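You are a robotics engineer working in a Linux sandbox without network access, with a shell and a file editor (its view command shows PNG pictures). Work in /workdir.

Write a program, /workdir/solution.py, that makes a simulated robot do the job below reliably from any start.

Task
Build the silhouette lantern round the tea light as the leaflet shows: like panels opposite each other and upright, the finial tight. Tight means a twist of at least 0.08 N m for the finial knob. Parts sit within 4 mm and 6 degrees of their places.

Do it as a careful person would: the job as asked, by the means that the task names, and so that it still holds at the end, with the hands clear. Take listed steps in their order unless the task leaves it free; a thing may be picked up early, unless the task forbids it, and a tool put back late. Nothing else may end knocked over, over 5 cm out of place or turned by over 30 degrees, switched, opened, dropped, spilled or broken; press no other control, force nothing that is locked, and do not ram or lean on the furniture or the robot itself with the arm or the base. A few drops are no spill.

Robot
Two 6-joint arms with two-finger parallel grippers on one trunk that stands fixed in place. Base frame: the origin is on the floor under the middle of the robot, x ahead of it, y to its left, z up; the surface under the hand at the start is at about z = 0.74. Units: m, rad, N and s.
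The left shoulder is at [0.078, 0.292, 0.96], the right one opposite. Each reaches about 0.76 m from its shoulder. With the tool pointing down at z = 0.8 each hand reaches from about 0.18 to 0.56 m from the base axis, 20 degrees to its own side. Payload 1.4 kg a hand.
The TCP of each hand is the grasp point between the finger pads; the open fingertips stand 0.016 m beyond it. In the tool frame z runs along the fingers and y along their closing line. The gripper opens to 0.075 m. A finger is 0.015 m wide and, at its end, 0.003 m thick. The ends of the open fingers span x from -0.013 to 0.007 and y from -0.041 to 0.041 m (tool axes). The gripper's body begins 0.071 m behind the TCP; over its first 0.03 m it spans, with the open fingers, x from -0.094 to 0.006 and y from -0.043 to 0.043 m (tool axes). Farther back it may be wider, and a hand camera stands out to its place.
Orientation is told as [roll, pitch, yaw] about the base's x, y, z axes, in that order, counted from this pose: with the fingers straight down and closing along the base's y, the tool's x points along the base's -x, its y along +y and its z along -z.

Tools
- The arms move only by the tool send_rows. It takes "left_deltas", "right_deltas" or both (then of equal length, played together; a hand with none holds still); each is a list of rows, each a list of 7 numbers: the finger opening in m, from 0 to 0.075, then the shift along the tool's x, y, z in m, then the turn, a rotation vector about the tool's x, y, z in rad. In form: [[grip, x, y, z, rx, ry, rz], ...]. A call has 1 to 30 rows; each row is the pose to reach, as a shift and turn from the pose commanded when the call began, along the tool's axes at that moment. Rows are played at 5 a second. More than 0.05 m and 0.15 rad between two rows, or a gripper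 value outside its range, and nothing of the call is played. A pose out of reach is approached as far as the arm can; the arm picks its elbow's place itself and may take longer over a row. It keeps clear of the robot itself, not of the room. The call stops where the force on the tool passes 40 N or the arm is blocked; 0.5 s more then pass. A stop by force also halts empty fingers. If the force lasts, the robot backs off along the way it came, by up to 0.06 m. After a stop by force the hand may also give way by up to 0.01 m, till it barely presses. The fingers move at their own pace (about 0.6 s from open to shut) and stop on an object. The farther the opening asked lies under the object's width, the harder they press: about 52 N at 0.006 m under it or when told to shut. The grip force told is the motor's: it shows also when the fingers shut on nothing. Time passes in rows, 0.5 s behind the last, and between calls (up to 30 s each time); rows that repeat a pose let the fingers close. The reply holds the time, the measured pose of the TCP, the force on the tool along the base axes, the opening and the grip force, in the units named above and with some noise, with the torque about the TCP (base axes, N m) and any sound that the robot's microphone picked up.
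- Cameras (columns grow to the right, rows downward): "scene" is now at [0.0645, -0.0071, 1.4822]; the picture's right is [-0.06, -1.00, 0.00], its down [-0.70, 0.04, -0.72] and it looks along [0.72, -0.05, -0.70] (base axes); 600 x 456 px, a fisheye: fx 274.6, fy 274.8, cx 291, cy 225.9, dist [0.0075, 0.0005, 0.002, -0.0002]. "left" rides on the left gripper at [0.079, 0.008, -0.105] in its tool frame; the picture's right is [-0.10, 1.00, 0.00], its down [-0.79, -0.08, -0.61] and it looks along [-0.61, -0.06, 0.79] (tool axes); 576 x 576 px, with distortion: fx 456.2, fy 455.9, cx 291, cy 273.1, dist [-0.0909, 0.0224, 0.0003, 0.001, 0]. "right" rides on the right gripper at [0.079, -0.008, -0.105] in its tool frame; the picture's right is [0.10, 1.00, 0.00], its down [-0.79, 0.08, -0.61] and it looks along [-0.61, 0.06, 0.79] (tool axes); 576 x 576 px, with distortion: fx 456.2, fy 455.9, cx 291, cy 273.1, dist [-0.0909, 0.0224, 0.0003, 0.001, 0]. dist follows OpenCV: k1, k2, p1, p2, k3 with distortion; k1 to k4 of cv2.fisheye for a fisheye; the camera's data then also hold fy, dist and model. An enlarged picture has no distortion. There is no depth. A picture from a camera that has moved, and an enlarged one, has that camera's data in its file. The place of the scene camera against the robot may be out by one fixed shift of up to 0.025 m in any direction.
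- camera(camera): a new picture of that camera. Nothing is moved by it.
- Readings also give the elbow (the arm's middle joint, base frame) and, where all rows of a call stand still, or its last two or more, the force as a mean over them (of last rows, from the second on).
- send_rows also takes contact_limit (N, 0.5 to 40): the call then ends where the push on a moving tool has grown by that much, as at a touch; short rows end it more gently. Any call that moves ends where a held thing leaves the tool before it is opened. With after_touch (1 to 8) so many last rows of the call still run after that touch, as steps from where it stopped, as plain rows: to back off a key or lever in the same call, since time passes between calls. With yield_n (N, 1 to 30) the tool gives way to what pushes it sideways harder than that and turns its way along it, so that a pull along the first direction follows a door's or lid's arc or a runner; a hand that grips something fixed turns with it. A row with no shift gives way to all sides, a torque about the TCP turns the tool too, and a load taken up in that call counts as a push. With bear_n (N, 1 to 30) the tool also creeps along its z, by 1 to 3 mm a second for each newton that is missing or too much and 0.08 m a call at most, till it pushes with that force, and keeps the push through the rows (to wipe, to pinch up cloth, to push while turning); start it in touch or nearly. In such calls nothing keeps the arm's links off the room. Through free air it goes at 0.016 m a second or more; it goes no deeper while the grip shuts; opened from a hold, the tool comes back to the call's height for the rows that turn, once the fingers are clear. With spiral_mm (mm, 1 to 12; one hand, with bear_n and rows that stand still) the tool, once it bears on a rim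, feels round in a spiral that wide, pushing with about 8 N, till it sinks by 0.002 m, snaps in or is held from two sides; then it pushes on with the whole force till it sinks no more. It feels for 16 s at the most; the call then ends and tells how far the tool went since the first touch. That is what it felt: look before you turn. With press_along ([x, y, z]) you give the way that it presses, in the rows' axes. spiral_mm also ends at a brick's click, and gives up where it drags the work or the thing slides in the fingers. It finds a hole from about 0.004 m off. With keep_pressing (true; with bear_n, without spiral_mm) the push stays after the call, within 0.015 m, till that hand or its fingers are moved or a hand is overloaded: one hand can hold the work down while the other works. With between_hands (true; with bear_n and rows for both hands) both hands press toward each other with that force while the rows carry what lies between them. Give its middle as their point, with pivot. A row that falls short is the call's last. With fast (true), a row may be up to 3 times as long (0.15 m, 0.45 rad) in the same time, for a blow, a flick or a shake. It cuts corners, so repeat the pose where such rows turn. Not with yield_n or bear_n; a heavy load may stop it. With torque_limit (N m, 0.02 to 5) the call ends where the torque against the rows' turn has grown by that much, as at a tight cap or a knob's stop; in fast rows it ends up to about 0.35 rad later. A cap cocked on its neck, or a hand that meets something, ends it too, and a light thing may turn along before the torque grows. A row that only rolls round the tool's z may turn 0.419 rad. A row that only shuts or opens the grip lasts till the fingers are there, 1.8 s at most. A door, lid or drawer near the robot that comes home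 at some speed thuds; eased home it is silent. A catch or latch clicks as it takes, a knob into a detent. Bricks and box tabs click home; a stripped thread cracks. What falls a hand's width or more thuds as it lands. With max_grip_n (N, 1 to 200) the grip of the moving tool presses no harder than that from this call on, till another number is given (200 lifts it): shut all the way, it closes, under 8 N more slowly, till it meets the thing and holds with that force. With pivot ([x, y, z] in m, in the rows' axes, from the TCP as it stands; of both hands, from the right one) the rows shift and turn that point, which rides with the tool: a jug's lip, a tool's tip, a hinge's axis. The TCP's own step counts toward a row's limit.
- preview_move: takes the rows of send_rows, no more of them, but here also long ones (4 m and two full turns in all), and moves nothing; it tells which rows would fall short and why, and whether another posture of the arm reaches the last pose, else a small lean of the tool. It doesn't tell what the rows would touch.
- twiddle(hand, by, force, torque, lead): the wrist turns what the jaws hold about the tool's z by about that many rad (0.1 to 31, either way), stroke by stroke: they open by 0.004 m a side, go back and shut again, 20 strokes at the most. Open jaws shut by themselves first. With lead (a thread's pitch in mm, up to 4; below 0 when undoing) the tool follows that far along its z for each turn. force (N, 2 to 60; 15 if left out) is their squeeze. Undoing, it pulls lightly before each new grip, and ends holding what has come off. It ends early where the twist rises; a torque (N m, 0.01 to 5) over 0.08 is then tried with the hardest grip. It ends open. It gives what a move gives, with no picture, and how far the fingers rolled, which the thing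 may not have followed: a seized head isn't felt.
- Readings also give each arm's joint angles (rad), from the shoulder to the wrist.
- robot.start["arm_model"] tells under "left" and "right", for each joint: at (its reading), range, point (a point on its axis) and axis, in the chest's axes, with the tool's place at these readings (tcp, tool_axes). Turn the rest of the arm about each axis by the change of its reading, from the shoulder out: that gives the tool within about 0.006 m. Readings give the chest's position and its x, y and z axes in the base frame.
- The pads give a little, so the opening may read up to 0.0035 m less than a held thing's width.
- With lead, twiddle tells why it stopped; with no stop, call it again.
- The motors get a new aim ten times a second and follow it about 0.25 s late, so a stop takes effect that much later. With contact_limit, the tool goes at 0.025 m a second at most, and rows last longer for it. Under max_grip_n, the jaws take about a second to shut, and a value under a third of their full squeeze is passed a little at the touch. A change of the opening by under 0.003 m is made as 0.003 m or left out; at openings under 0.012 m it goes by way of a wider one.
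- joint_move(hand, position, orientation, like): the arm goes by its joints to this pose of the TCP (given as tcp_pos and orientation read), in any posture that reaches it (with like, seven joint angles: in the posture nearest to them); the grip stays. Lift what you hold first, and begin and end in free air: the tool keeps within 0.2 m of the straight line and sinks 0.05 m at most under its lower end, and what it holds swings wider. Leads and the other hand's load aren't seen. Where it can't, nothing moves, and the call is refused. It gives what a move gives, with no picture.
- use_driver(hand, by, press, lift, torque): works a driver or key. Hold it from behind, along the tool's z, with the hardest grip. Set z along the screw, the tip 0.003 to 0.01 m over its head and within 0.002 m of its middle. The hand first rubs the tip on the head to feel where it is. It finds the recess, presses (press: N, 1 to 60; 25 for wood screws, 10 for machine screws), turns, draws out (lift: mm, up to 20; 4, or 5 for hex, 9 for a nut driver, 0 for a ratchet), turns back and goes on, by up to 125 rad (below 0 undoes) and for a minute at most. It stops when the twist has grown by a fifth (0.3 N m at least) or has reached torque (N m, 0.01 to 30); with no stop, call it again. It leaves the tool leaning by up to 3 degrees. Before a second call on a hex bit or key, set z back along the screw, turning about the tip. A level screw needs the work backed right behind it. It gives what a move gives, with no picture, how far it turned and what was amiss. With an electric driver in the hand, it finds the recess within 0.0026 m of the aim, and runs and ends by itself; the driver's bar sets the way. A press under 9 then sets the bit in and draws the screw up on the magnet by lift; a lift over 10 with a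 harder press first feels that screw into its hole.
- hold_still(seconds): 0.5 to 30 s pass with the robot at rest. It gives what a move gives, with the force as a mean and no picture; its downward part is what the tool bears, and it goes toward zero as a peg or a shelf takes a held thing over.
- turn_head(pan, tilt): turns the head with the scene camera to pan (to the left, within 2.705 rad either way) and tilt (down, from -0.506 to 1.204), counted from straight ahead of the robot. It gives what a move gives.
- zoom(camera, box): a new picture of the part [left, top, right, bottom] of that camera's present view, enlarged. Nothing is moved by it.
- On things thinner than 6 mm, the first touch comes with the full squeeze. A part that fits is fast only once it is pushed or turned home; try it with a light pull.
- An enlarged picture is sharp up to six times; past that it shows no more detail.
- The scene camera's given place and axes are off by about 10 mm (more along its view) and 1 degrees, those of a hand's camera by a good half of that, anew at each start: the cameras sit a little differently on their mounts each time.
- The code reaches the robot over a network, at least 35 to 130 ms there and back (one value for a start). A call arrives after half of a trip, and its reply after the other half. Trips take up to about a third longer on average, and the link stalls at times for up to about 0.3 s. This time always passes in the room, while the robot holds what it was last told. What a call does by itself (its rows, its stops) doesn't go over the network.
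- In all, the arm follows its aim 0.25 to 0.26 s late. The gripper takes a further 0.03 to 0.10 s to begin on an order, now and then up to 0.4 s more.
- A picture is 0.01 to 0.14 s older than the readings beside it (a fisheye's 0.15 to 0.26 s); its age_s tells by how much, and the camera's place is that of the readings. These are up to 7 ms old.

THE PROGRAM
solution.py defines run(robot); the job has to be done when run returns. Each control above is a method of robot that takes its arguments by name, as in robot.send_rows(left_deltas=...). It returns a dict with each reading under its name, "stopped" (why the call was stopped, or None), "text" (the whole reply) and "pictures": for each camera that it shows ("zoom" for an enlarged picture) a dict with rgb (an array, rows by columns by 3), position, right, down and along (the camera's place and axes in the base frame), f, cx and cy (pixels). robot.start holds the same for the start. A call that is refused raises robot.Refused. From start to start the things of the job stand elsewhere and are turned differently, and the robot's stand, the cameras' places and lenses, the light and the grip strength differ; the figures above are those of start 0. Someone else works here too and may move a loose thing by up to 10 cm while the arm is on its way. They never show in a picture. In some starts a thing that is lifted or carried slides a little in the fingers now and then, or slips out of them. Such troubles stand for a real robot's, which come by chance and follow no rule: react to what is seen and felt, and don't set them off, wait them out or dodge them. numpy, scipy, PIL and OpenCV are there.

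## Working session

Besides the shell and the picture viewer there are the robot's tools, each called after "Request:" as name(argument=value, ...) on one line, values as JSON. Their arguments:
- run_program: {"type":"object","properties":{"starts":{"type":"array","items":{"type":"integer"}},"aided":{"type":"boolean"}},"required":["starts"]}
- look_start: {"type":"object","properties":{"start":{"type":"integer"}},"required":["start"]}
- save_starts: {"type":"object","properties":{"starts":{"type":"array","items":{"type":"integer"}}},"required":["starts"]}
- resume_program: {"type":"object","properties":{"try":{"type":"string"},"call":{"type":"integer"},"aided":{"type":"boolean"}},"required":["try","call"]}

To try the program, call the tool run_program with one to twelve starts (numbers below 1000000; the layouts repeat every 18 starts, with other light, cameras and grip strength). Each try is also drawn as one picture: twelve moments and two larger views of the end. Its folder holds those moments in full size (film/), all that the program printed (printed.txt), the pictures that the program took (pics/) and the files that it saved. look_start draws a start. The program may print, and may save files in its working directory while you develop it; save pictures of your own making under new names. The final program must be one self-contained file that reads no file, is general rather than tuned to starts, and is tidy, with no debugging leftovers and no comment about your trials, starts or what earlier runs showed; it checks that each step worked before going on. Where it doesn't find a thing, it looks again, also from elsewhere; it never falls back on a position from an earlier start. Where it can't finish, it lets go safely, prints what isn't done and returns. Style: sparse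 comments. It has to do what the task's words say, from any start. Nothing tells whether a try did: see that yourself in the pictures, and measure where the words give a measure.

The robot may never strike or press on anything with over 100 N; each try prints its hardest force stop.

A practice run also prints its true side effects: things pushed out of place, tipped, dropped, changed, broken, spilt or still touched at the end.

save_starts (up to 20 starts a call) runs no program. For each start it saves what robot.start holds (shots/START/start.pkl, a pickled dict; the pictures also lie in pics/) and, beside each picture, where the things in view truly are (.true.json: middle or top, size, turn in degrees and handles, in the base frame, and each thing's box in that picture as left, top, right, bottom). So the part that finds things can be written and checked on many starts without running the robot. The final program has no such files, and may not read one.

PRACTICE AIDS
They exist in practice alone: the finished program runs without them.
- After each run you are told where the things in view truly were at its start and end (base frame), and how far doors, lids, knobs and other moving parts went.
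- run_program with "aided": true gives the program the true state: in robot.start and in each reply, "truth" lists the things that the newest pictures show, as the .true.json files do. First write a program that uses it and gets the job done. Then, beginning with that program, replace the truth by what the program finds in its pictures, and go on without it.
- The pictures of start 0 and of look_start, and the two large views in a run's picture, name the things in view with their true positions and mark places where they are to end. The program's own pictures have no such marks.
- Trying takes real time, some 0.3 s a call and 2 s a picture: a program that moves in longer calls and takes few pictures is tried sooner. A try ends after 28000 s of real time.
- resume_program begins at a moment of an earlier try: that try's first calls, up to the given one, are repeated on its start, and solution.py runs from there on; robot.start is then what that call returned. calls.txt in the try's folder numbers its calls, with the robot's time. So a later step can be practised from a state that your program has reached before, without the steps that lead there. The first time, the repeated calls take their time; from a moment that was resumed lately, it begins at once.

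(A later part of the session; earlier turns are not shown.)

```bash
cd /workdir && cat src/c_vision.py src/d_models.py
```

```text
# ---------------------------------------------------------------- model fitting in pictures

class View:
    def __init__(self, picture, eye=None):
        self.rgb, self.f = picture["rgb"], picture["f"]
        self.centre = np.array([picture["cx"], picture["cy"]])
        self.size = np.array(self.rgb.shape[1::-1])
        self.eye = eye or Frame(told_pose(picture))
        self.tone = np.sqrt(self.rgb.astype(np.float32) + 4)
        self.soft = ndi.gaussian_filter(self.tone, (0.9, 0.9, 0))
        self.grain = float(np.median(np.abs(self.soft[:, 2:] - self.soft[:, :-2])))
        self.slopes = {}

    def pixels(self, world):
        P = apply(inv(self.eye.world()), world)
        return P[..., :2] / np.maximum(P[..., 2:], 1e-3) * self.f + self.centre

    def rays(self, uv):
        uv = (np.asarray(uv, float) - self.centre) / self.f
        return unit(np.concatenate([uv, np.ones_like(uv[..., :1])], -1)) @ self.eye.world()[:3, :3].T

    def holds(self, uv, margin=5):
        return ((uv > margin) & (uv < self.size - 1 - margin)).all(-1)

    def colours(self, uv):
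        at = [uv[..., 1], uv[..., 0]]
        return np.stack([ndi.map_coordinates(self.soft[..., k], at, order=1, mode="nearest") for k in range(3)], -1)

    def slope(self, blur):
        if blur not in self.slopes:
            smooth = ndi.gaussian_filter(self.tone, (blur, blur, 0))
            self.slopes[blur] = np.stack(np.gradient(smooth, axis=(1, 0)), -1) * 2.5 * blur
        return self.slopes[blur]


def told_pose(picture):
    u, _, vt = np.linalg.svd(np.array([picture["right"], picture["down"], picture["along"]]).T)
    return pose(picture["position"], u @ vt)


def ray_hits(origin, points, body, swell):
    """For rays from origin (0) through points (1): where each first enters the body, else inf."""
    back = inv(body.world())
    start = apply(back, origin)
    ways = apply(back, points) - start
    first = np.full(len(points), np.inf)
    for planes in body.shape.planes:
        height = planes[:, :3] @ start + planes[:, 3] - swell
        if (height < 0).all():
            continue
        rate = ways @ planes[:, :3].T
        t = -height / np.where(np.abs(rate) < 1e-12, 1e-12, rate)
        enter = np.where(rate < 0, t, 0).max(1)
        leave = np.where(rate >= 0, t, np.inf).min(1)
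        first = np.where(enter < leave, np.minimum(first, enter), first)
    return first


def visible_edges(view, body, others):
    T, origin = body.world(), view.eye.world()[:3, 3]
    E = body.shape.edges
    towards = unit(apply(inv(T), origin) - E[:, :3])
    E = E[((E[:, 6:9] * towards).sum(1) > 0) & ((E[:, 12:15] * towards).sum(1) <= 0)]
    E = E[view.holds(view.pixels(apply(T, E[:, :3])))]
    points = apply(T, E[:, :3])
    keep = ray_hits(origin, points, body, -0.15 * MM) > 0.999
    for other in others:
        if other is not body:
            hit = ray_hits(origin, points, other, 0)
            keep &= np.isinf(hit) if body.shape.black and other.shape.black else hit > 0.997
    return E[keep]


def projected(view, T, E):
    points = apply(T, E[:, :3])
    uv = view.pixels(points)
    along = unit(view.pixels(points + 1e-5 * E[:, 3:6] @ T[:3, :3].T) - uv)
    normal = np.c_[-along[:, 1], along[:, 0]]
    outward = view.pixels(points + 1e-5 * E[:, 9:12] @ T[:3, :3].T) - uv
    return uv, normal * np.where((normal * outward).sum(1) < 0, -1, 1)[:, None]


def contrast(change, tint):
    return np.where(tint.any(-1), (change * tint).sum(-1), np.linalg.norm(change, axis=-1))


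def edge_score(view, uv, normal, tint, blur):
    """How well edges with these normals show at uv (any leading axes), from 0 to 1."""
    at = np.clip(np.rint(uv).astype(int), 0, view.size - 1)
    slope = view.slope(blur)[at[..., 1], at[..., 0]]
    across = contrast((slope * normal[..., None, :]).sum(-1), tint)
    along = np.linalg.norm(slope[..., 0] * normal[..., 1:] - slope[..., 1] * normal[..., :1], axis=-1)
    across = np.maximum(across - along, 0)
    return across / (across + 0.8) * view.holds(uv, 0)


def best_shift(view, uv, normal, tint, reach):
    shift, pick = np.zeros(2), slice(None, None, 1 + len(uv) // 160)
    while reach > 2:
        step = max(1, int(np.ceil(reach / 18)))
        line = np.arange(-np.ceil(reach / step), np.ceil(reach / step) + 1) * step
        grid = np.stack(np.meshgrid(line, line), -1).reshape(-1, 2)
        score = edge_score(view, uv[pick] + shift + grid[:, None], normal[pick], tint[pick], 1 + (step > 1) + (step > 3))
        shift = shift + grid[np.argmax(score.mean(1) * (1 - 0.15 * (grid ** 2).sum(1) / reach ** 2))]
        reach = 1.5 * step
    return shift


def pose_scores(view, E, poses, blur):
    """The edge score of a body at each of many poses."""
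    E, scores = E[::1 + len(E) // 150], []
    for T in np.array_split(inv(view.eye.world()) @ poses, 1 + len(poses) // 1500):
        P, along, out = (E[:, k:k + 3] @ T[:, :3, :3].transpose(0, 2, 1) for k in (0, 3, 9))
        P = P + T[:, None, :3, 3]
        xy = P[..., :2] / np.maximum(P[..., 2:], 1e-3)
        normal = unit(along[..., :2] - xy * along[..., 2:])[..., ::-1] * [-1, 1]
        normal *= np.sign((normal * (out[..., :2] - xy * out[..., 2:])).sum(-1, keepdims=True))
        scores.append(edge_score(view, xy * view.f + view.centre, normal, E[:, 15:], blur).mean(1))
    return np.concatenate(scores)


def grid(*lines):
    """Poses for all combinations of shifts along x, y, z and turns about them."""
    x = np.stack(np.meshgrid(*lines, indexing="ij"), -1).reshape(-1, 6)
    poses = np.tile(np.eye(4), (len(x), 1, 1))
    poses[:, :3, 3], poses[:, :3, :3] = x[:, :3], Rotation.from_rotvec(x[:, 3:]).as_matrix()
    return poses


def span(reach, step):
    return np.arange(-round(reach / step), round(reach / step) + 1) * step


def seek(views, body, bodies, poses):
    """The one of these poses in the world at which the body's edges show best, and its score."""
    total, count = np.zeros(len(poses)), 1e-9
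    for view in views:
        E = visible_edges(view, body, bodies)
        if len(E) > 8:
            scale = view.f / np.linalg.norm(body.world()[:3, 3] - view.eye.world()[:3, 3])
            total += len(E) * pose_scores(view, E, poses, int(np.clip(0.6 * MM * scale + 0.5, 1, 3)))
            count += len(E)
    return poses[total.argmax()], total.max() / count


def find_edges(view, uv, normal, tint, reach):
    s = np.arange(-np.ceil(reach) - 1.5, np.ceil(reach) + 1.6, 0.5)
    along = np.c_[-normal[:, 1], normal[:, 0]][:, None]
    line = uv[:, None] + s[:, None] * normal[:, None]
    profile = sum(view.colours(line + k * along) for k in (-2.2, 0, 2.2)) / 3
    rise, s = contrast(profile[:, 4:] - profile[:, :-4], tint[:, None]), s[2:-2]
    a, b, c = rise[:, :-2], rise[:, 1:-1], rise[:, 2:]
    merit = np.where((b >= a) & (b >= c), b * np.exp(-0.5 * (s[1:-1] / reach) ** 2), -1)
    rows, i = np.arange(len(uv)), merit.argmax(1)
    a, b, c = a[rows, i], b[rows, i], c[rows, i]
    offset = s[1:-1][i] + 0.25 * (a - c) / np.minimum(a - 2 * b + c, -1e-6)
    floor = 0.06 + 3 * view.grain
    weight = np.clip(b / floor - 1, 0, 1) * (merit[rows, i] > 0)
    return uv + np.clip(offset, s[0], s[-1])[:, None] * normal, weight


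def fit(views, bodies, reach, pairs, stages=(1.0, 0.7, 0.45, 0.3, 0.3)):
    """Moves the free frames of the views and bodies till the bodies' edges lie on those of the
    pictures. reach (m) is how far a body may appear from where it is expected. Each body's
    support becomes the share of its visible edges that was found."""
    free = []
    for frame in [f for start in [v.eye for v in views] + bodies for f in start.chain()]:
        if frame.spread is not None and frame not in free:
            free.append(frame)
    priors = [f.T for f in free]
    matches = []
    for stage, width in enumerate(stages):
        matches = []
        for view, body in pairs:
            E = visible_edges(view, body, bodies)
            if len(E) < 4:
                continue
            T = body.world()
            scale = view.f / np.linalg.norm(apply(T, E[:, :3].mean(0)) - view.eye.world()[:3, 3])
            uv, normal = projected(view, T, E)
            if stage < 2:
                uv = uv + best_shift(view, uv, normal, E[:, 15:], reach * scale / (1 + 3 * stage))
            leash = max(1.5, width * (1.2 * MM + 0.15 * reach * (stage < 2)) * scale + 0.6)
            found, weight = find_edges(view, uv, normal, E[:, 15:], leash)
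            matches.append((view, body, E, found, normal, weight, leash, 0.4 + 0.12 * MM * scale))
        for _ in range(4):
            adjust(free, priors, matches)
    for body in bodies:
        body.shares = {}
    for view, body, E, found, normal, weight, _, noise in matches:
        miss = ((view.pixels(apply(body.world(), E[:, :3])) - found) * normal).sum(1)
        body.shares[view] = (((np.abs(miss) < 1.5 * noise) & (weight > 0.3)).sum(), len(E))
    for body in bodies:
        hits, total = np.sum([(0, 4), *body.shares.values()], 0)
        body.support = hits / total
    return matches


def adjust(free, priors, matches):
    if not free:
        return
    spread = np.concatenate([f.spread for f in free])
    H = np.diag(spread ** -2)
    g = np.concatenate([twist_of(inv(T) @ f.T) for T, f in zip(priors, free)]) / spread ** 2
    for view, body, E, found, normal, weight, leash, noise in matches:
        points, eye = apply(body.world(), E[:, :3]), view.eye.world()
        P = apply(inv(eye), points)
        miss = ((P[:, :2] / P[:, 2:] * view.f + view.centre - found) * normal).sum(1)
        pull = np.c_[normal, -(normal * P[:, :2]).sum(1) / P[:, 2]] * view.f / P[:, 2:] @ eye[:3, :3].T
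        J = np.zeros((len(E), len(spread)))
        for sign, start in ((1, body), (-1, view.eye)):
            for frame in start.chain():
                if frame in free:
                    F, k = frame.world(), 6 * free.index(frame)
                    J[:, k:k + 6] += sign * np.c_[pull @ F[:3, :3], np.cross(points - F[:3, 3], pull) @ F[:3, :3]]
        w = weight / (1 + (miss / (0.3 * leash)) ** 2) / noise ** 2
        H += J.T @ (J * w[:, None])
        g += J.T @ (w * miss)
    step = -np.linalg.solve(H, g)
    for k, frame in enumerate(free):
        frame.T = frame.T @ twist(step[6 * k:6 * k + 6])


# ---------------------------------------------------------------- the kit and the gripper (mm)

PAPER = unit(np.array([0.2, 0.3, 0.9]))
SOCKET = 36 * MM
BASE_HEIGHT = 26 * MM
CORNERS = [np.array([a, b, 0]) * SOCKET for a, b in ((1, -1), (1, 1), (-1, -1), (-1, 1))]


def base_shape():
    a = np.arange(40) * np.pi / 20
    ring = [edge(r * MM * (d - 0.05 * e) + 6.2 * MM * EZ, r * MM * (d + 0.05 * e) + 6.2 * MM * EZ, EZ, s * d, s * d)
            for d, e in zip(np.c_[np.cos(a), np.sin(a), 0 * a], np.c_[-np.sin(a), np.cos(a), 0 * a])
            for r, s in ((22.6, 1), (20.4, -1))]
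    holes = [square(c, 6.25 * MM, True, -DARK, 2.2 * MM) for c in CORNERS]
    sides = outline(box((-54, 54), (-54, 54), (-18, -1)), ANY, ANY)
    edges = [square(ANY, 54 * MM, False, ANY, 4 * MM), sides[np.abs(sides[:, 5]) > 0.5], *holes, *ring]
    return Shape([box((-54, 54), (-54, 54), (-26, 0))], edges)


def post_shape():
    """Origin at the middle of its foot."""
    tenon, shaft = box((-5.7, 5.7), (-5.7, 5.7), (0, 20)), box((-5.85, 5.85), (-5.85, 5.85), (20, 108))
    E, F = outline(tenon, DARK, step=0.8 * MM), outline(shaft, DARK, step=2.5 * MM)
    edges = [E[E[:, 2] < 0.1 * MM], E[np.abs(E[:, 5]) > 0.5][::3], F[np.abs(F[:, 5]) > 0.5]]
    crown = np.array([[5.9, -5.9], [5.9, -1.7], [3.2, -1.7], [3.2, 1.7], [5.9, 1.7], [5.9, 5.9]])
    for k in range(4):
        line = np.c_[crown, np.full(6, 108)] * MM @ turn(k * 90 * DEG * EZ)
        edges += [edge(a, b, EZ, unit(np.cross(b - a, EZ)), step=1.4 * MM) for a, b in zip(line, line[1:])]
    return Shape([tenon, shaft], edges, black=True)


def panel_shape():
    """Origin at the middle of its lower edge, x along that edge."""
    plate = box((-32.5, 32.5), (-1.2, 1.2), (0, 86))
    edges = [outline(plate, folds=ANY)]
    for side in (1, -1):
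        window = box((-26.5, 26.5), (1.2 * side,), (6, 80))[[0, 1, 3, 2, 0]]
        for a, b in zip(window, window[1:]):
            inward = unit(window[:4].mean(0) - (a + b) / 2)
            edges.append(edge(a, b, side * EY, inward, inward, PAPER))
    return Shape([plate], edges)


def turned_shape(profiles):
    return Shape([lathe(p, 12) for p in profiles],
                 [outline(lathe(p, 36 if max(p)[0] > 5 else 12), ANY, ANY, 2.5 * MM) for p in profiles])


def roof_shape():
    skirt = box((-46, 46), (-46, 46), (0, 7))
    hat = np.vstack([box((-48, 48), (-48, 48), (7, 9)), box((-14, 14), (-14, 14), (30,))])
    knob = turned_shape([[(13.9, 30), (13.9, 49)], [(2.9, 49), (2.9, 54), (2, 55)]])
    edges = np.vstack([outline(skirt, step=4 * MM), outline(hat, ANY, ANY, 4 * MM), knob.edges])
    hidden = np.isclose(edges[:, 2, None], np.array([30, 49]) * MM).any(1) & (edges[:, 8] < -0.5)
    return Shape([skirt, hat] + knob.pieces, [edges[~hidden]])


def finger_shape(opening):
    edges = []
    for side in (1, -1):
        tip, kink, shoulder, nail, heel, back = (
            np.array([[4.5, 2.2, 14.9], [6.6, 6.3, -14.6], [7, 19.5, -46], [4.5, -0.6, 14.9], [-8.2, -0.6, 14.7],
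                      [-34.6, 0.3, -18.9]]) * MM + opening / 2 * EY) * [1, side, 1]
        out = side * EY
        edges += [edge(tip, kink, EX, out, ANY, DARK), edge(kink, shoulder, EX, out, ANY, DARK),
                  edge(nail, tip, EX, EZ, ANY, DARK, 1.4 * MM), edge(nail, heel, -out, EZ, ANY, DARK),
                  edge(heel, back, -out, -EX, ANY, DARK)]
    return Shape([], edges)


@lru_cache(None)
def gripper_shape(opening):
    y = opening / 2 - 0.6
    pieces = [box((-94, 7), (-47, 47), (-101, -71)), box((-84, -14), (-30, 30), (-205, -101)),
              box((-14, 80), (-12, 12), (-135, -123)), box((79, 111), (-22, 22), (-145, -112))]
    for side in (1, -1):
        levels = [box(xs, (side * y, side * (y + t)), zs) for xs, t, zs in (
            ((-10, 6), 4, (16,)), ((-34, 7), 8, (-14.6,)), ((-62, 8), 20, (-42,)), ((-94, 8), 28, (-54, -72)))]
        pieces += [np.vstack(pair) for pair in zip(levels, levels[1:])]
    return Shape(pieces, black=True)


BASE, POST, PANEL, ROOF = base_shape(), post_shape(), panel_shape(), roof_shape()
LIGHT = turned_shape([[(18, 0), (19, 1), (19, 18)], [(1.9, 18), (3.6, 23.5), (0.6, 35)]])
FINIAL = turned_shape([[(11, 0), (11, 8)], [(11, 8.2), (13, 12.3), (13, 21.3), (8.1, 28.3), (2.7, 31)]])
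RACK = Shape([box((-15, 15), (-88, 88), (0, 24))])
HOLDER = Shape([box((-25, 25), (-8, 8), (0, 14))])
BOARD = Shape([box((-400, 400), (-700, 700), (-50, 0))])
TRUNK = Shape([box((-200, 135), (-380, 380), (0, 855)), box((-200, 45), (-150, 150), (855, 1600))])
HOLES = Shape([box((-6.5, 6.5), (-6.5, 6.5), (-1, -0.1)) + c for c in CORNERS], black=True)
```

```bash
cd /workdir && cat src/e_arm.py src/f_room.py
```

```text
# ---------------------------------------------------------------- arms

JOINTS = [0, 1, 3, 4, 5, 6]
OPEN = 0.075
LEVER = np.array([1, 1, 1, 0.15, 0.15, 0.15])
STIFFNESS = np.array([80, 80, 80, 10, 10, 10])


def upright(yaw, lean):
    """Tool axes with the closing line level, the camera behind and the fingers leaning ahead."""
    return turn(yaw * EZ) @ turn(-lean * EY) @ DOWN


def framing(lens, eye, points, margin):
    """The square part of a camera's picture that holds these points."""
    P = apply(inv(eye), points)
    xy = P[:, :2] / np.maximum(P[:, 2:], 0.01)
    r = np.maximum(np.linalg.norm(xy, axis=1, keepdims=True), 1e-9)
    if lens["model"] == "fisheye":
        xy = xy * np.arctan(r) / r
    else:
        xy = xy * (1 + lens["dist"][0] * np.minimum(r, 1) ** 2 + lens["dist"][1] * np.minimum(r, 1) ** 4)
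    size = np.array(lens["rgb"].shape[1::-1])
    uv = np.clip(xy * lens["f"] + [lens["cx"], lens["cy"]], 0, size)
    side = np.ptp(uv, axis=0).max() + 2 * margin * lens["f"] / max(P[:, 2].mean(), 0.05)
    side = np.clip(side, 70, size.min())
    corner = np.clip((uv.min(0) + uv.max(0) - side) / 2, 0, size - side)
    return [float(c) for c in (*corner, *(corner + side))]


class Arm:
    def __init__(self, robot, name):
        self.robot, self.name, self.side = robot, name, 1 if name == "left" else -1
        model, chest = robot.start["arm_model"][name], np.array(robot.start["chest position"])
        self.zero = np.array(model["at"])[JOINTS]
        self.points = np.array(model["point"])[JOINTS] + chest
        self.axes = unit(np.array(model["axis"])[JOINTS])
        self.low, self.high = np.array(model["range"])[JOINTS].T
        u, _, vt = np.linalg.svd(np.array(model["tool_axes"]).T)
        self.rest = pose(np.array(model["tcp"]) + chest, u @ vt)
        self.errors, self.sightings, self.patch = np.zeros(15), [], np.eye(4)
        self.hand, self.load = Frame(np.eye(4)), None
        self.lash, self.bearing = 0.0, 0.0
        self.note(robot.start)
        self.lens = robot.start["pictures"][name]
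        self.eye = Frame(inv(self.told) @ told_pose(self.lens), parent=self.hand)
        self.command, self.aim, self.grip = self.told, self.q, OPEN
        self.sag = np.array([0, -4, -3, 0, 0, 0]) * MM
        self.drag = np.array([9, 23, 15, 14, 11, 12]) * MM

    def links(self, q):
        T, axes, points = np.eye(4), [], []
        for axis, point, angle in zip(self.axes, self.points, q - self.zero):
            axes.append(T[:3, :3] @ axis)
            points.append(apply(T, point))
            R = turn(axis * angle)
            T = T @ pose(point - R @ point, R)
        return T @ self.rest, np.array(axes), np.array(points)

    def forward(self, q):
        return self.links(q)[0]

    def rates(self, q):
        T, axes, points = self.links(q)
        return T, np.r_[np.cross(axes, T[:3, 3] - points).T, axes.T]

    def inverse(self, goal, q):
        for _ in range(25):
            T, J = self.rates(q)
            miss = gap(T, goal)
            if np.abs(miss).max() < 2e-6:
                return q
            q = q + np.clip(np.linalg.solve(J.T @ J + 1e-6 * np.eye(6), J.T @ miss), -0.4, 0.4)
        return None

    def modelled(self, q, errors):
        return pose(errors[6:9]) @ self.forward(q + errors[:6]) @ twist(errors[9:])

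    def tool(self, q):
        """Where the tool truly is at these joint readings, as far as the camera has told."""
        return self.modelled(q, self.errors) @ self.patch

    def leeway(self, q):
        return min((q - self.low).min(), (self.high - q).min(), q[2] - 0.25)

    def joints(self, goal, near=None, margin=0.02):
        if near is None:
            bearing = np.arctan2(*(goal[:3, 3] - self.points[0])[1::-1])
            yaw = np.arctan2(-goal[0, 1], goal[1, 1])
            near = np.array([-self.side * bearing, 0.8, 1.1, 1.2, 1.57, self.side * wrap(yaw - bearing)])
        e = self.errors
        q = self.inverse(pose(-e[6:9]) @ goal @ inv(twist(e[9:]) @ self.patch), near + e[:6])
        return None if q is None or self.leeway(q - e[:6]) < margin else q - e[:6]

    def learn(self, lasting=True):
        """Takes in the hand's pose as a picture has just shown it."""
        if lasting:
            self.sightings = [s for s in self.sightings if np.abs(s[0] - self.q).max() > 0.06][-19:]
            self.sightings.append((self.q, self.hand.T))
            spread = np.array([50] * 6 + [15] * 3 + [2.5] * 3 + [8] * 3) * MM

            def misses(errors):
                rows = [gap(self.modelled(q, errors), T) * LEVER / (0.8 * MM) for q, T in self.sightings]
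                return np.concatenate(rows + [errors / spread])

            for _ in range(3 if len(self.sightings) < 8 else 1):
                miss, J = jacobian(misses, self.errors)
                w = (1 + (miss / 3) ** 2) ** -0.25
                self.errors = self.errors - np.linalg.lstsq(J * w[:, None], miss * w, rcond=None)[0]
        self.patch = inv(self.modelled(self.q, self.errors)) @ self.hand.T

    def note(self, reply):
        R = Rotation.from_euler("xyz", reply[self.name + "_orientation"]).as_matrix()
        self.told = pose(reply[self.name + "_tcp_pos"], R @ DOWN)
        read = np.array(reply[self.name + "_joint angles"])[JOINTS]
        q = self.inverse(self.told, read)
        self.motors = read if q is None else q
        self.bearing = np.clip(self.bearing, self.motors[0] - self.lash, self.motors[0] + self.lash)
        self.q = np.r_[self.bearing, self.motors[1:]]
        self.width = reply[self.name + "_gripper_width"]
        self.hand.T, self.hand.shape = self.tool(self.q), gripper_shape(round(self.width / MM))
        self.reply = reply

    def jump(self, q):
        """Goes there by the joints, which also makes the commanded pose known."""
        T = self.forward(q)
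        angles = Rotation.from_matrix(T[:3, :3] @ DOWN).as_euler("xyz")
        self.note(self.robot.joint_move(hand=self.name, position=T[:3, 3].tolist(), orientation=angles.tolist(),
                                        like=np.insert(q, 2, 0).tolist()))
        self.command, self.aim = T, q

    def play(self, aims, rest=1, **options):
        """Sends joint aims as rows; says whether all were played."""
        rows, last = [], self.aim
        for aim in aims:
            aim = np.clip(aim, self.low + 0.004, self.high - 0.004)
            step = gap(self.forward(last), self.forward(aim))
            n = int(max(np.linalg.norm(step[:3]) / 0.04, np.linalg.norm(step[3:]) / 0.13)) + 1
            rows += list(np.linspace(last, aim, n + 1)[1:])
            last = aim
        rows += [last] * rest
        for k in range(0, len(rows), 30):
            part = rows[k:k + 30]
            deltas = [[self.grip, *twist_of(inv(self.command) @ self.forward(q))] for q in part]
            reply = self.robot.send_rows(**{self.name + "_deltas": deltas}, **options)
            self.note(reply)
            if reply["stopped"] or "out of reach" in reply["text"]:
                self.command, self.aim = self.told, self.motors
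                return False
            self.command, self.aim = self.forward(part[-1]), part[-1]
        return True

    def follow(self, path, loads=None):
        """Moves through joint positions, leading each joint by what its friction and its load take."""
        aims, last, way, lead = [], self.q, np.zeros(6), self.drag + self.lash * np.eye(6)[0]
        for k, q in enumerate(path):
            ahead = path[min(k + 3, len(path) - 1)] - last
            if way[0] * ahead[0] < -0.0012:
                self.bearing = last[0]
            way = np.where(np.abs(ahead) > 0.0012, np.sign(ahead), way)
            aims.append(q + self.sag + way * lead + (0 if loads is None else loads[k] / STIFFNESS))
            last = q
        first, done = self.q, self.play(aims)
        if done and loads is None:
            miss = np.clip(last - self.q, -0.008, 0.008) * (np.abs(last - first) > 0.003)
            self.sag, self.drag = self.sag + 0.2 * miss, np.clip(self.drag + 0.12 * miss * way, 0.004, 0.04)
        return done

    def path(self, poses):
        qs = [self.q]
        for T in poses:
            qs.append(self.joints(T, qs[-1], 0.0))
            if qs[-1] is None:
                raise Failed("a pose is out of reach")
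        return qs[1:]

    def slide(self, goal, step=8 * MM):
        n = int(np.abs(gap(self.hand.T, goal) * LEVER).max() / step) + 2
        return self.follow(self.path(between(self.hand.T, goal, n)))

    def press(self, poses, point, force, start=None):
        """Goes through the poses while a point of the hand pushes with a force that grows from start."""
        path = self.path(poses)
        forces = np.linspace(force if start is None else start, force, len(path) + 1)[1:]
        loads = []
        for q, F in zip(path, forces):
            T, J = self.rates(q)
            loads.append(J.T @ np.r_[F, np.cross(T[:3, :3] @ point, F)])
        return self.follow(path, loads)

    def reach(self, goal, tolerance, point=ANY, tries=3):
        for _ in range(tries):
            if np.abs((apply(self.hand.T, point) - apply(goal, point)) * [1, 1, 0.7]).max() > tolerance:
                self.slide(goal)

    def carry(self, pose_of_load):
        return self.slide(pose_of_load @ inv(self.load.T))

    def push(self, pose_of_load, rows, point, force, start=None):
        """Moves the load to a pose while a point of it pushes with a force."""
        poses = between(self.hand.T, pose_of_load @ inv(self.load.T), rows)
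        return self.press(poses, apply(self.load.T, point), force, start)

    def relax(self):
        self.play([self.motors + self.sag])

    def set_grip(self, opening, **options):
        self.grip = float(opening)
        self.play([], **options)

    def view(self, points, margin):
        corners = framing(self.lens, self.eye.world(), points, margin)
        return View(self.robot.zoom(camera=self.name, box=corners)["pictures"]["zoom"], self.eye)

    def calibrate(self):
        """Finds the camera's place on the gripper from the fingers' outlines."""
        shots = []
        for opening in (0.04, OPEN):
            self.set_grip(opening)
            self.play([], rest=3)
            picture = self.robot.zoom(camera=self.name, box=[40, 76, 540, 576])["pictures"]["zoom"]
            shots.append((picture, finger_shape(self.width)))
        best = None
        for depth in (0, -8 * MM, 8 * MM):
            eye = Frame(self.eye.T @ pose(depth * EZ), [4, 4, 8, 7, 7, 7])
            views = [View(picture, eye) for picture, _ in shots]
            fingers = [Frame(np.eye(4), shape=shape) for _, shape in shots]
            fit(views, fingers, 14 * MM, list(zip(views, fingers)))
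            support = min(f.support for f in fingers)
            if best is None or support > best[0]:
                best = support, eye.T
        if best[0] > 0.6:
            self.eye.T = best[1]
        return best[0] > 0.6


# ---------------------------------------------------------------- keeping clear

def placed(shape, T):
    R = T[:3, :3]
    return [(apply(T, points), np.c_[planes[:, :3] @ R.T, planes[:, 3] - planes[:, :3] @ R.T @ T[:3, 3]])
            for points, planes in zip(shape.pieces, shape.planes)]


@lru_cache(None)
def beam(length):
    return Shape([box((-34, length + 34), (-36, 36), (-34, 34))])


def limbs(arm, q):
    """Upper arm, forearm and the two parts of the wrist."""
    _, axes, points = arm.links(q + arm.errors[:6])
    points, pieces = points + arm.errors[6:9], []
    wrist = points[4] + axes[4] * ((points[5] - points[4]) @ axes[4])
    for a, b in ((points[1], points[2]), (points[2], points[3]), (points[3], wrist), (wrist, points[4])):
        x = unit(b - a)
        pieces += placed(beam(round(np.linalg.norm(b - a) / MM)), pose(a, np.c_[x, axes[1], np.cross(x, axes[1])]))
    return pieces


class Room:
    """What one arm has to keep clear of."""

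    def __init__(self, arm, bodies, other=None):
        self.arm, self.known = arm, {}
        self.pieces = [p for b in bodies if arm.hand not in b.chain() for p in placed(b.shape, b.world())]
        if other:
            self.pieces += limbs(other, other.q)
        self.low = np.array([p.min(0) for p, _ in self.pieces])
        self.high = np.array([p.max(0) for p, _ in self.pieces])

    def distance(self, pieces, enough=0.05):
        least = enough
        for points, planes in pieces:
            apart = np.maximum(self.low - points.max(0), points.min(0) - self.high).max(1)
            for k in np.flatnonzero(apart < least):
                corners, faces = self.pieces[k]
                least = min(least, max(apart[k], ((points @ faces[:, :3].T).min(0) + faces[:, 3]).max(),
                                       ((corners @ planes[:, :3].T).min(0) + planes[:, 3]).max()))
        return least

    def clearance(self, q, opening=None):
        """The least distance of the arm from the rest: as it is, or without a load at this opening."""
        arm, T = self.arm, self.arm.tool(q)
        pieces = placed(arm.hand.shape if opening is None else gripper_shape(round(opening / MM)), T)
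        if arm.load and opening is None:
            pieces += placed(arm.load.shape, T @ arm.load.T)
        folded = min(np.hypot(*(points[:, :2] - arm.points[0, :2]).T).min() for points, _ in pieces[:4]) - 0.09
        return min(self.distance(pieces + limbs(arm, q)), folded)

    def trouble(self, T, opening):
        """How awkward a pose of the hand is; inf where it can't be taken."""
        key = (T.round(4) + 0.0).tobytes(), opening
            q = self.arm.joints(T, margin=0.04)
            clearance = -1 if q is None else self.clearance(q, opening)
            self.known[key] = np.inf if clearance < 1.5 * MM else (
                3 * max(0, 1 - clearance / 0.012) ** 2 + 3 * max(0, 1 - self.arm.leeway(q) / 0.25) ** 2)

    def troubles(self, poses, opening):
        total = 0
        for T in poses:
            total += self.trouble(T, opening) if total < np.inf else 0
        return total

    def steps(self, a, b):
        n = int(np.abs((b - a) * [0.5, 0.5, 0.4, 0.3, 0.3, 0.15]).max() / 0.014) + 1
        return np.linspace(a, b, n + 1)[1:]

    def route(self, start, goal, margin=0.025):
        """Joint positions to pass on a clear way, or None."""
        arm = self.arm
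        ends = [(arm.tool(q), self.clearance(q)) for q in (start, goal)]

        def clear(a, b):
            for q in self.steps(a, b)[::-1]:
                T = arm.tool(q)
                need = min(c - MM + 0.2 * np.linalg.norm(gap(T, E) * LEVER) for E, c in ends)
                if self.clearance(q) < min(need, margin):
                    return False
            return True

        if clear(start, goal):
            return [goal]
        rng, nodes = np.random.default_rng(1), [start, goal]
        for k in range(40):
            T = ends[k % 2][0] if k < 16 else arm.tool(start + rng.random() * (goal - start))
            size = 0.3 + k / 30
            back = unit((arm.points[0] - T[:3, 3]) * [1, 1, 0])
            shift = EZ * rng.uniform(0.04, 0.16) + back * rng.uniform(0, 0.08) + rng.normal(size=3) * 0.03
            q = arm.joints(nudged(T, np.r_[shift, np.cross(EZ, back) * rng.uniform(0, 0.3)] * size))
            if q is not None and self.clearance(q) > margin:
                nodes.append(q)
        cost = np.array([[np.linalg.norm((a - b) * [1, 1, 1, 0.6, 0.6, 0.3]) + 0.15 for a in nodes] for b in nodes])
        tried = set()
        while True:
            total, before = dijkstra(cost, indices=0, return_predecessors=True)
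            if np.isinf(total[1]):
                return None
            way = [1]
            while way[0]:
                way.insert(0, before[way[0]])
            for a, b in zip(way, way[1:]):
                if (a, b) not in tried and not clear(nodes[a], nodes[b]):
                    cost[a, b] = cost[b, a] = 0
                    break
                tried.add((a, b))
            else:
                return [nodes[k] for k in way[1:]]
```

```bash
cd /workdir && cat src/g_parts.py src/h_bench.py src/h_survey.py
```

```text
# ---------------------------------------------------------------- parts, grips and the poses of each fitting

LEANS = (0, 10, 20, 30, 40, 50, -10, -20)
QUARTERS = [turn(k * 90 * DEG * EZ) for k in range(4)]
POST_TILT, ROOF_SEAT, STUD_TOP = 14, 81 * MM, 55 * MM


def grips(height, leans=LEANS, shifts=(0,), yaws=(0,)):
    """Costs and poses of the hand on an upright part, the lowest corner of the fingertips at this height."""
    return [((lean / 35) ** 2 - 0.02 * x,
             pose(R=turn(yaw * DEG * EZ)) @ pose(np.array([x, 0, height + 7 * abs(np.sin(lean * DEG))]) * MM,
                                                 upright(0, lean * DEG)) @ pose([0.001, 0, -0.016]))
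            for lean in leans for x in shifts for yaw in yaws]


class Kind:
    """turns: how many turns about z leave it the same; width: between the fingers; rise: the lift that frees it;
    force: of the grip; slack and play: how far its pose is in doubt where it stands and in the hand."""

    def __init__(self, shape, turns, holds, width, rise, force, slack, play):
        self.shape, self.holds, self.width, self.rise, self.force = shape, holds, width * MM, rise * MM, force
        self.turns = [pose(R=turn(2 * np.pi * k / turns * EZ)) for k in range(turns)]
        self.slack, self.play = np.array(slack, float), np.array(play, float)
        self.wide, self.free = self.width + 18 * MM, self.width + 11 * MM


KINDS = {
    "tea light": Kind(LIGHT, 24, grips(8), 38, 45, 15, [4, 4, 0.7, 5, 5, 0.1], [3, 2, 3, 20, 40, 0.1]),
    "post": Kind(POST, 4, grips(78), 12, 35, 55, [4, 4, 0.5, 8, 8, 2], [3, 0.7, 3, 8, 30, 0.2]),
    "panel": Kind(PANEL, 2, grips(64, LEANS[:6], (0, -7, -14)), 2.4, 30, 45, [3, 3, 0.3, 20, 2, 10],
                  [3, 0.7, 3, 6, 30, 6]),
    "roof": Kind(ROOF, 4, grips(33, yaws=range(0, 90, 15)), 28, 45, 45, [4, 4, 1, 5, 5, 30], [3, 3, 3, 30, 30, 30]),
    "finial": Kind(FINIAL, 24, grips(10), 26, 45, 20, [4, 4, 0.7, 5, 5, 0.1], [3, 2, 3, 15, 40, 0.1]),
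}


class Part(Frame):
    def __init__(self, name, T):
        super().__init__(T, shape=KINDS[name].shape)
        self.name, self.fitted = name, False

    @property
    def kind(self):
        return KINDS[self.name]


def post_pose(socket, way, slack, height, tilt=POST_TILT):
    """A post leaning towards a corner of its socket, with its low corner slack short of it at a height (mm)."""
    corner = 5.7 * MM * way
    lean = turn(np.cross(EZ, unit(way)) * tilt * DEG)
    return socket @ pose(corner + (height * EZ - slack * way) * MM, lean) @ pose(-corner)


def panel_pose(slot, x, y, z, roll=0, swing=0):
    """A panel with its first corner at x, y, z (mm) of the slot, the other corner raised and swung aside."""
    R = turn(swing * DEG * EZ) @ turn(-roll * DEG * EY)
    return slot @ pose(np.array([x, y, z]) * MM, R) @ pose(32.5 * MM * EX)


def light_uses(base):
    return [([base @ R, nudged(base @ R, 0.03 * EZ)], base @ R) for R in KINDS["tea light"].turns]


def post_uses(base, corner):
    sockets = [base @ pose(corner, R) for R in QUARTERS]
    return [([post_pose(socket, way, 3.5, 18), nudged(socket, 0.005 * EZ), nudged(socket, -0.02 * EZ)], (socket, way))
            for socket in sockets for way in np.sign(CORNERS)]


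def panel_uses(base, side):
    slots = [base @ pose(side * SOCKET, R) for R in QUARTERS if abs(R[:, 0] @ side) < 0.5]
    return [([slot, panel_pose(slot, -26.5, 0, 100, 12), panel_pose(slot, -32.5, 0, 80)], slot) for slot in slots]


def roof_uses(base):
    seats = [base @ pose(ROOF_SEAT * EZ, R) for R in QUARTERS]
    return [([T, nudged(T, 0.025 * EZ)], T) for T in seats]


def finial_uses(top):
    poses = [top @ R for R in KINDS["finial"].turns]
    return [([nudged(T, 0.02 * EZ), T @ pose(R=turn(-0.7 * EZ)), T @ pose(R=turn(0.7 * EZ))], T) for T in poses]


# ---------------------------------------------------------------- looking and moving

def note(*words):
    pass


def corners_of(body):
    return apply(body.world(), np.vstack(body.shape.pieces))


class Bench:
    def __init__(self, robot):
        self.robot = robot
        self.arms = [Arm(robot, "left"), Arm(robot, "right")]
        self.things, self.trunk = [], Frame(np.eye(4), shape=TRUNK)
        self.base = self.board = None

    def other(self, arm):
        return self.arms[arm is self.arms[0]]

    def bodies(self):
        return self.things + [arm.hand for arm in self.arms] + [self.trunk]

    def room(self, arm):
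        return Room(arm, self.bodies(), self.other(arm))

    def apart(self, arm, q):
        other = self.other(arm)
        return Room(arm, [other.hand], other).distance(placed(arm.hand.shape, arm.tool(q)) + limbs(arm, q), 0.1)

    def travel(self, arm, q):
        if q is None:
            raise Failed("a pose is out of reach")
        if np.abs(q - arm.q).max() < 0.01:
            return
        room = self.room(arm)
        way = room.route(arm.q, q) or room.route(arm.q, q, 0.012)
        if way is None:
            raise Failed("no clear way for the %s arm" % arm.name)
        path = np.vstack([room.steps(a, b) for a, b in zip([arm.q] + way, way)])
        keep = sorted({0, *range(1, len(path), 2), *range(max(len(path) - 3, 0), len(path))})
        if np.abs(q - arm.q).max() > 0.4:
            arm.patch = np.eye(4)
        if not arm.follow(list(path[keep])):
            raise Failed("the %s arm was stopped on its way" % arm.name)

    def park(self, arm):
        self.travel(arm, arm.joints(pose([0.24, arm.side * 0.42, 1.0], upright(0, 0))))

    def go(self, arm, T):
        """Takes the hand to a pose, after the other arm has made way if it has to."""
        q = arm.joints(T)
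        if q is not None and (self.apart(arm, q) < 0.05 or self.room(arm).route(arm.q, q) is None):
            self.park(self.other(arm))
        self.travel(arm, q)

    def measure(self, views, free, reach, fixed=()):
        """Fits the frames in free, each within its spread, to the edges of those and the fixed bodies."""
        for frame, spread in free.items():
            frame.spread = np.asarray(spread, float) * MM
        shown = [b for b in [*free, *fixed] if b.shape and len(b.shape.edges)]
        fit(views, self.bodies(), reach, [(v, b) for v in views for b in shown])
        for frame in free:
            frame.spread = None
        return min(b.support for b in shown)

    def anchor(self, arm, reach=0.012, spread=(10, 10, 10, 30, 30, 30)):
        """Finds the hand's true pose from the base in its picture."""
        view = arm.view(corners_of(self.base), reach + 0.004)
        if self.measure([view], {arm.hand: spread}, reach, [self.base]) < 0.5:
            arm.note(arm.reply)
            return False
        arm.learn(self.base.support > 0.8 and self.base.shares[view][1] > 90)
        return True

    def gauge(self, arm):
        """Measures the first joint's backlash: how far the hand stays behind on turning to and fro."""
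        lags = []
        for way in (1, -1):
            arm.follow([arm.q + way * k * np.eye(6)[0] for k in (0.02, 0.035, 0.04)])
            expected = arm.modelled(arm.q, arm.errors)
            view = arm.view(corners_of(self.base), 0.012)
            if self.measure([view], {arm.hand: [3, 3, 3, 10, 10, 10]}, 0.008, [self.base]) > 0.7:
                seen = apply(expected @ inv(arm.hand.T), self.base.T[:3, 3]) - arm.points[0]
                lags.append(np.arctan2(seen[1], seen[0]) * arm.axes[0, 2])
        arm.lash = np.clip((lags[0] - lags[1]) / 2, 0, 0.012) if len(lags) == 2 else 0.003
        arm.sightings, arm.bearing = [], np.inf
        arm.note(arm.reply)
        self.anchor(arm)

    def lookouts(self, arm, point, distances, clear=0.035, count=400):
        """Clear joint positions from which the hand's camera has a point in view."""
        room, rng, found = self.room(arm), np.random.default_rng(0), []
        bearing = np.arctan2(*(point - arm.points[0])[1::-1])
        for _ in range(count):
            yaw, lean, roll, up, aside = rng.uniform([-70, -10, -15, 18, -14], [70, 60, 15, 32, 14]) * DEG
            R = upright(bearing + yaw, lean) @ turn(roll * EX)
            sight = unit(np.array([-np.tan(up), np.tan(aside), 1]))
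            q = arm.joints(pose(point - R @ (arm.eye.T[:3, 3] + rng.uniform(*distances) * sight), R), margin=0.08)
            if q is not None and room.clearance(q) > clear:
                found.append(q)
        return found

    def unseen(self, arm, q, points):
        """The share of these points that the hand's camera would miss from there."""
        hand = Frame(arm.tool(q), shape=arm.hand.shape)
        eye = hand.T @ arm.eye.T
        P = apply(inv(eye), points)
        missed = np.abs(P[:, :2]).max(1) > 0.56 * P[:, 2]
        for body in self.bodies():
            missed |= ray_hits(eye[:3, 3], points, hand if body is arm.hand else body, 0) < 0.97
        return missed.mean()

    def marks(self):
        return apply(self.base.T, np.r_[CORNERS, 1.5 * np.array(CORNERS)] + 2 * MM * EZ)

    def tune(self, arm):
        """Learns how the arm's readings are off, from looks at the base in widely different postures."""
        point, visited = self.base.T[:3, 3], [arm.q]
        for _ in range(10):
            first = not arm.sightings
            found = [q for q in self.lookouts(arm, point, (0.22, 0.42), 0.049 if len(arm.sightings) < 2 else 0.035)
                     if unit(apply(arm.tool(q), arm.eye.T[:3, 3]) - point)[2] > 0.48
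                     and min(np.abs(q - v).max() for v in visited) > 0.1 and self.unseen(arm, q, self.marks()) < 0.2]
            if len(arm.sightings) >= 6 or not found:
                break
            if first:
                visited.append(max(found, key=lambda q: arm.tool(q)[2, 3] + 0.3 * min(arm.leeway(q), 0.3)))
            else:
                visited.append(max(found, key=lambda q: min(np.linalg.norm(q - v) for v in visited[1:])))
            try:
                self.travel(arm, visited[-1])
            except Failed:
                continue
            if self.anchor(arm, *((0.045, (20, 20, 20, 80, 80, 80)) if first else (0.02,))) and first:
                self.gauge(arm)
        self.park(arm)
        if len(arm.sightings) < 3:
            raise Failed("the %s hand's camera doesn't find the base" % arm.name)

    def watch(self, worker, points):
        """Brings the other hand's camera to where it sees these points across the worker's own view."""
        arm, middle = self.other(worker), points.mean(0)
        own = unit((middle - worker.eye.world()[:3, 3]) * [1, 1, 0])
        if arm.grip < OPEN:
            arm.set_grip(OPEN)

        def fault(q):
            way = middle - apply(arm.tool(q), arm.eye.T[:3, 3])
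            return (self.unseen(arm, q, points) + 0.7 * self.unseen(arm, q, self.marks()) + 0.5 * np.linalg.norm(way)
                    + 0.5 * (unit(way * [1, 1, 0]) @ own) ** 2 + 0.3 * abs(unit(way)[2] + 0.5)
                    + 3 * max(0, 0.08 - self.apart(arm, q)))

        found = self.lookouts(arm, (middle + self.base.T[:3, 3]) / 2, (0.26, 0.44))
        for cost, q in sorted((fault(q), tuple(q)) for q in found)[:6]:
            if fault(arm.q) < cost + 0.12:
                return
            try:
                self.travel(arm, np.array(q))
            except Failed:
                continue
            self.anchor(arm)
            note("watch", len(found), cost, self.base.support)
            return
        raise Failed("no place to watch from")

    def look(self, points, free=None, held=None, doubt=0.12):
        """Pictures of both hands: finds the hands from the base, then the held part and the free bodies.
        The held part is taken to have slid where another place in the hand scores better by doubt."""
        free = {**{arm.hand: [1, 1, 1, 3, 3, 3] for arm in self.arms}, **(free or {})}
        views = [arm.view(np.r_[corners_of(self.base)[1::2], points], 0.008) for arm in self.arms]
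        self.measure(views, {arm.hand: [3, 3, 3, 8, 8, 8] for arm in self.arms}, 0.005, [self.base])
        if held:
            free[held] = held.kind.play / 2
        self.measure(views, free, 0.0025, [self.base])
        if held:
            hold = inv(held.T)[:3, 3] * [1, 0, 1]
            slips = grid(span(0.009, 0.0015), [0], span(0.012, 0.0015), [0], span(0.15, 0.025), [0])
            _, present = seek(views, held, self.bodies(), held.world()[None])
            found, best = seek(views, held, self.bodies(), held.world() @ pose(hold) @ slips @ pose(-hold))
            if best > present + 0.01:
                note("slid?", present, best, twist_of(inv(held.world()) @ found) * 1000)
            if best > present + doubt:
                held.T = inv(held.parent.T) @ found
                self.measure(views, free, 0.0025, [self.base])
        for arm in self.arms:
            arm.learn(False)
        return views

    def plan(self, part, uses):
        """The least awkward arm, turn of the part, grip and use; a use has poses that the part is to take."""
        best, kind = (np.inf, None), part.kind
        for arm in self.arms:
            room = Room(arm, [b for b in self.things if b is not part and b.shape not in (BOARD, BASE, HOLES)] + [self.trunk])
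            for first, grip in sorted(kind.holds, key=lambda g: g[0]):
                if first >= best[0]:
                    break
                take = put = np.inf, None
                for R in kind.turns:
                    T = part.T @ R @ grip
                    reach = np.linalg.norm(T[:3, 3] - arm.points[1])
                    if reach < 0.62:
                        poses = [nudged(T, h * kind.rise * EZ) for h in (0, 0.5, 1)]
                        take = min(take, (3 * reach + room.troubles(poses, kind.wide), R), key=lambda t: t[0])
                for poses, use in uses if first + take[0] < best[0] else ():
                    put = min(put, (room.troubles([P @ grip for P in poses], kind.free), use), key=lambda t: t[0])
                if first + take[0] + put[0] < best[0]:
                    best = first + take[0] + put[0], (arm, take[1], grip, put[1])
        if best[1] is None:
            raise Failed("no way to take and place the " + part.name)
        return best[1]


# ---------------------------------------------------------------- finding the kit with the scene camera

def panorama(robot, f=1250.0):
    """One sharp pinhole picture of the work area, put together from enlarged parts."""
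    lens = robot.camera(camera="scene")["pictures"]["scene"]
    eye = told_pose(lens)
    P = apply(inv(eye), box((150, 720), (-540, 540), (750,)))
    low, high = (P[:, :2] / P[:, 2:]).min(0), (P[:, :2] / P[:, 2:]).max(0)
    rgb = np.zeros((*((high - low) * f).astype(int)[::-1], 3), np.uint8)
    for rows in np.array_split(np.arange(rgb.shape[0]), 2):
        for columns in np.array_split(np.arange(rgb.shape[1]), 4):
            xy = np.stack(np.meshgrid(columns, rows), -1) / f + low
            rim = xy[::len(rows) // 2 - 1, ::len(columns) // 2 - 1].reshape(-1, 2)
            corners = framing(lens, eye, apply(eye, np.c_[rim, np.ones(len(rim))]), 0.008)
            tile = robot.zoom(camera="scene", box=corners)["pictures"]["zoom"]
            at = [xy[..., 1] * tile["f"] + tile["cy"], xy[..., 0] * tile["f"] + tile["cx"]]
            for k in range(3):
                rgb[rows[:, None], columns, k] = ndi.map_coordinates(tile["rgb"][..., k], at, order=1, mode="nearest")
    return dict(tile, rgb=rgb, f=f, cx=-low[0] * f, cy=-low[1] * f)
```

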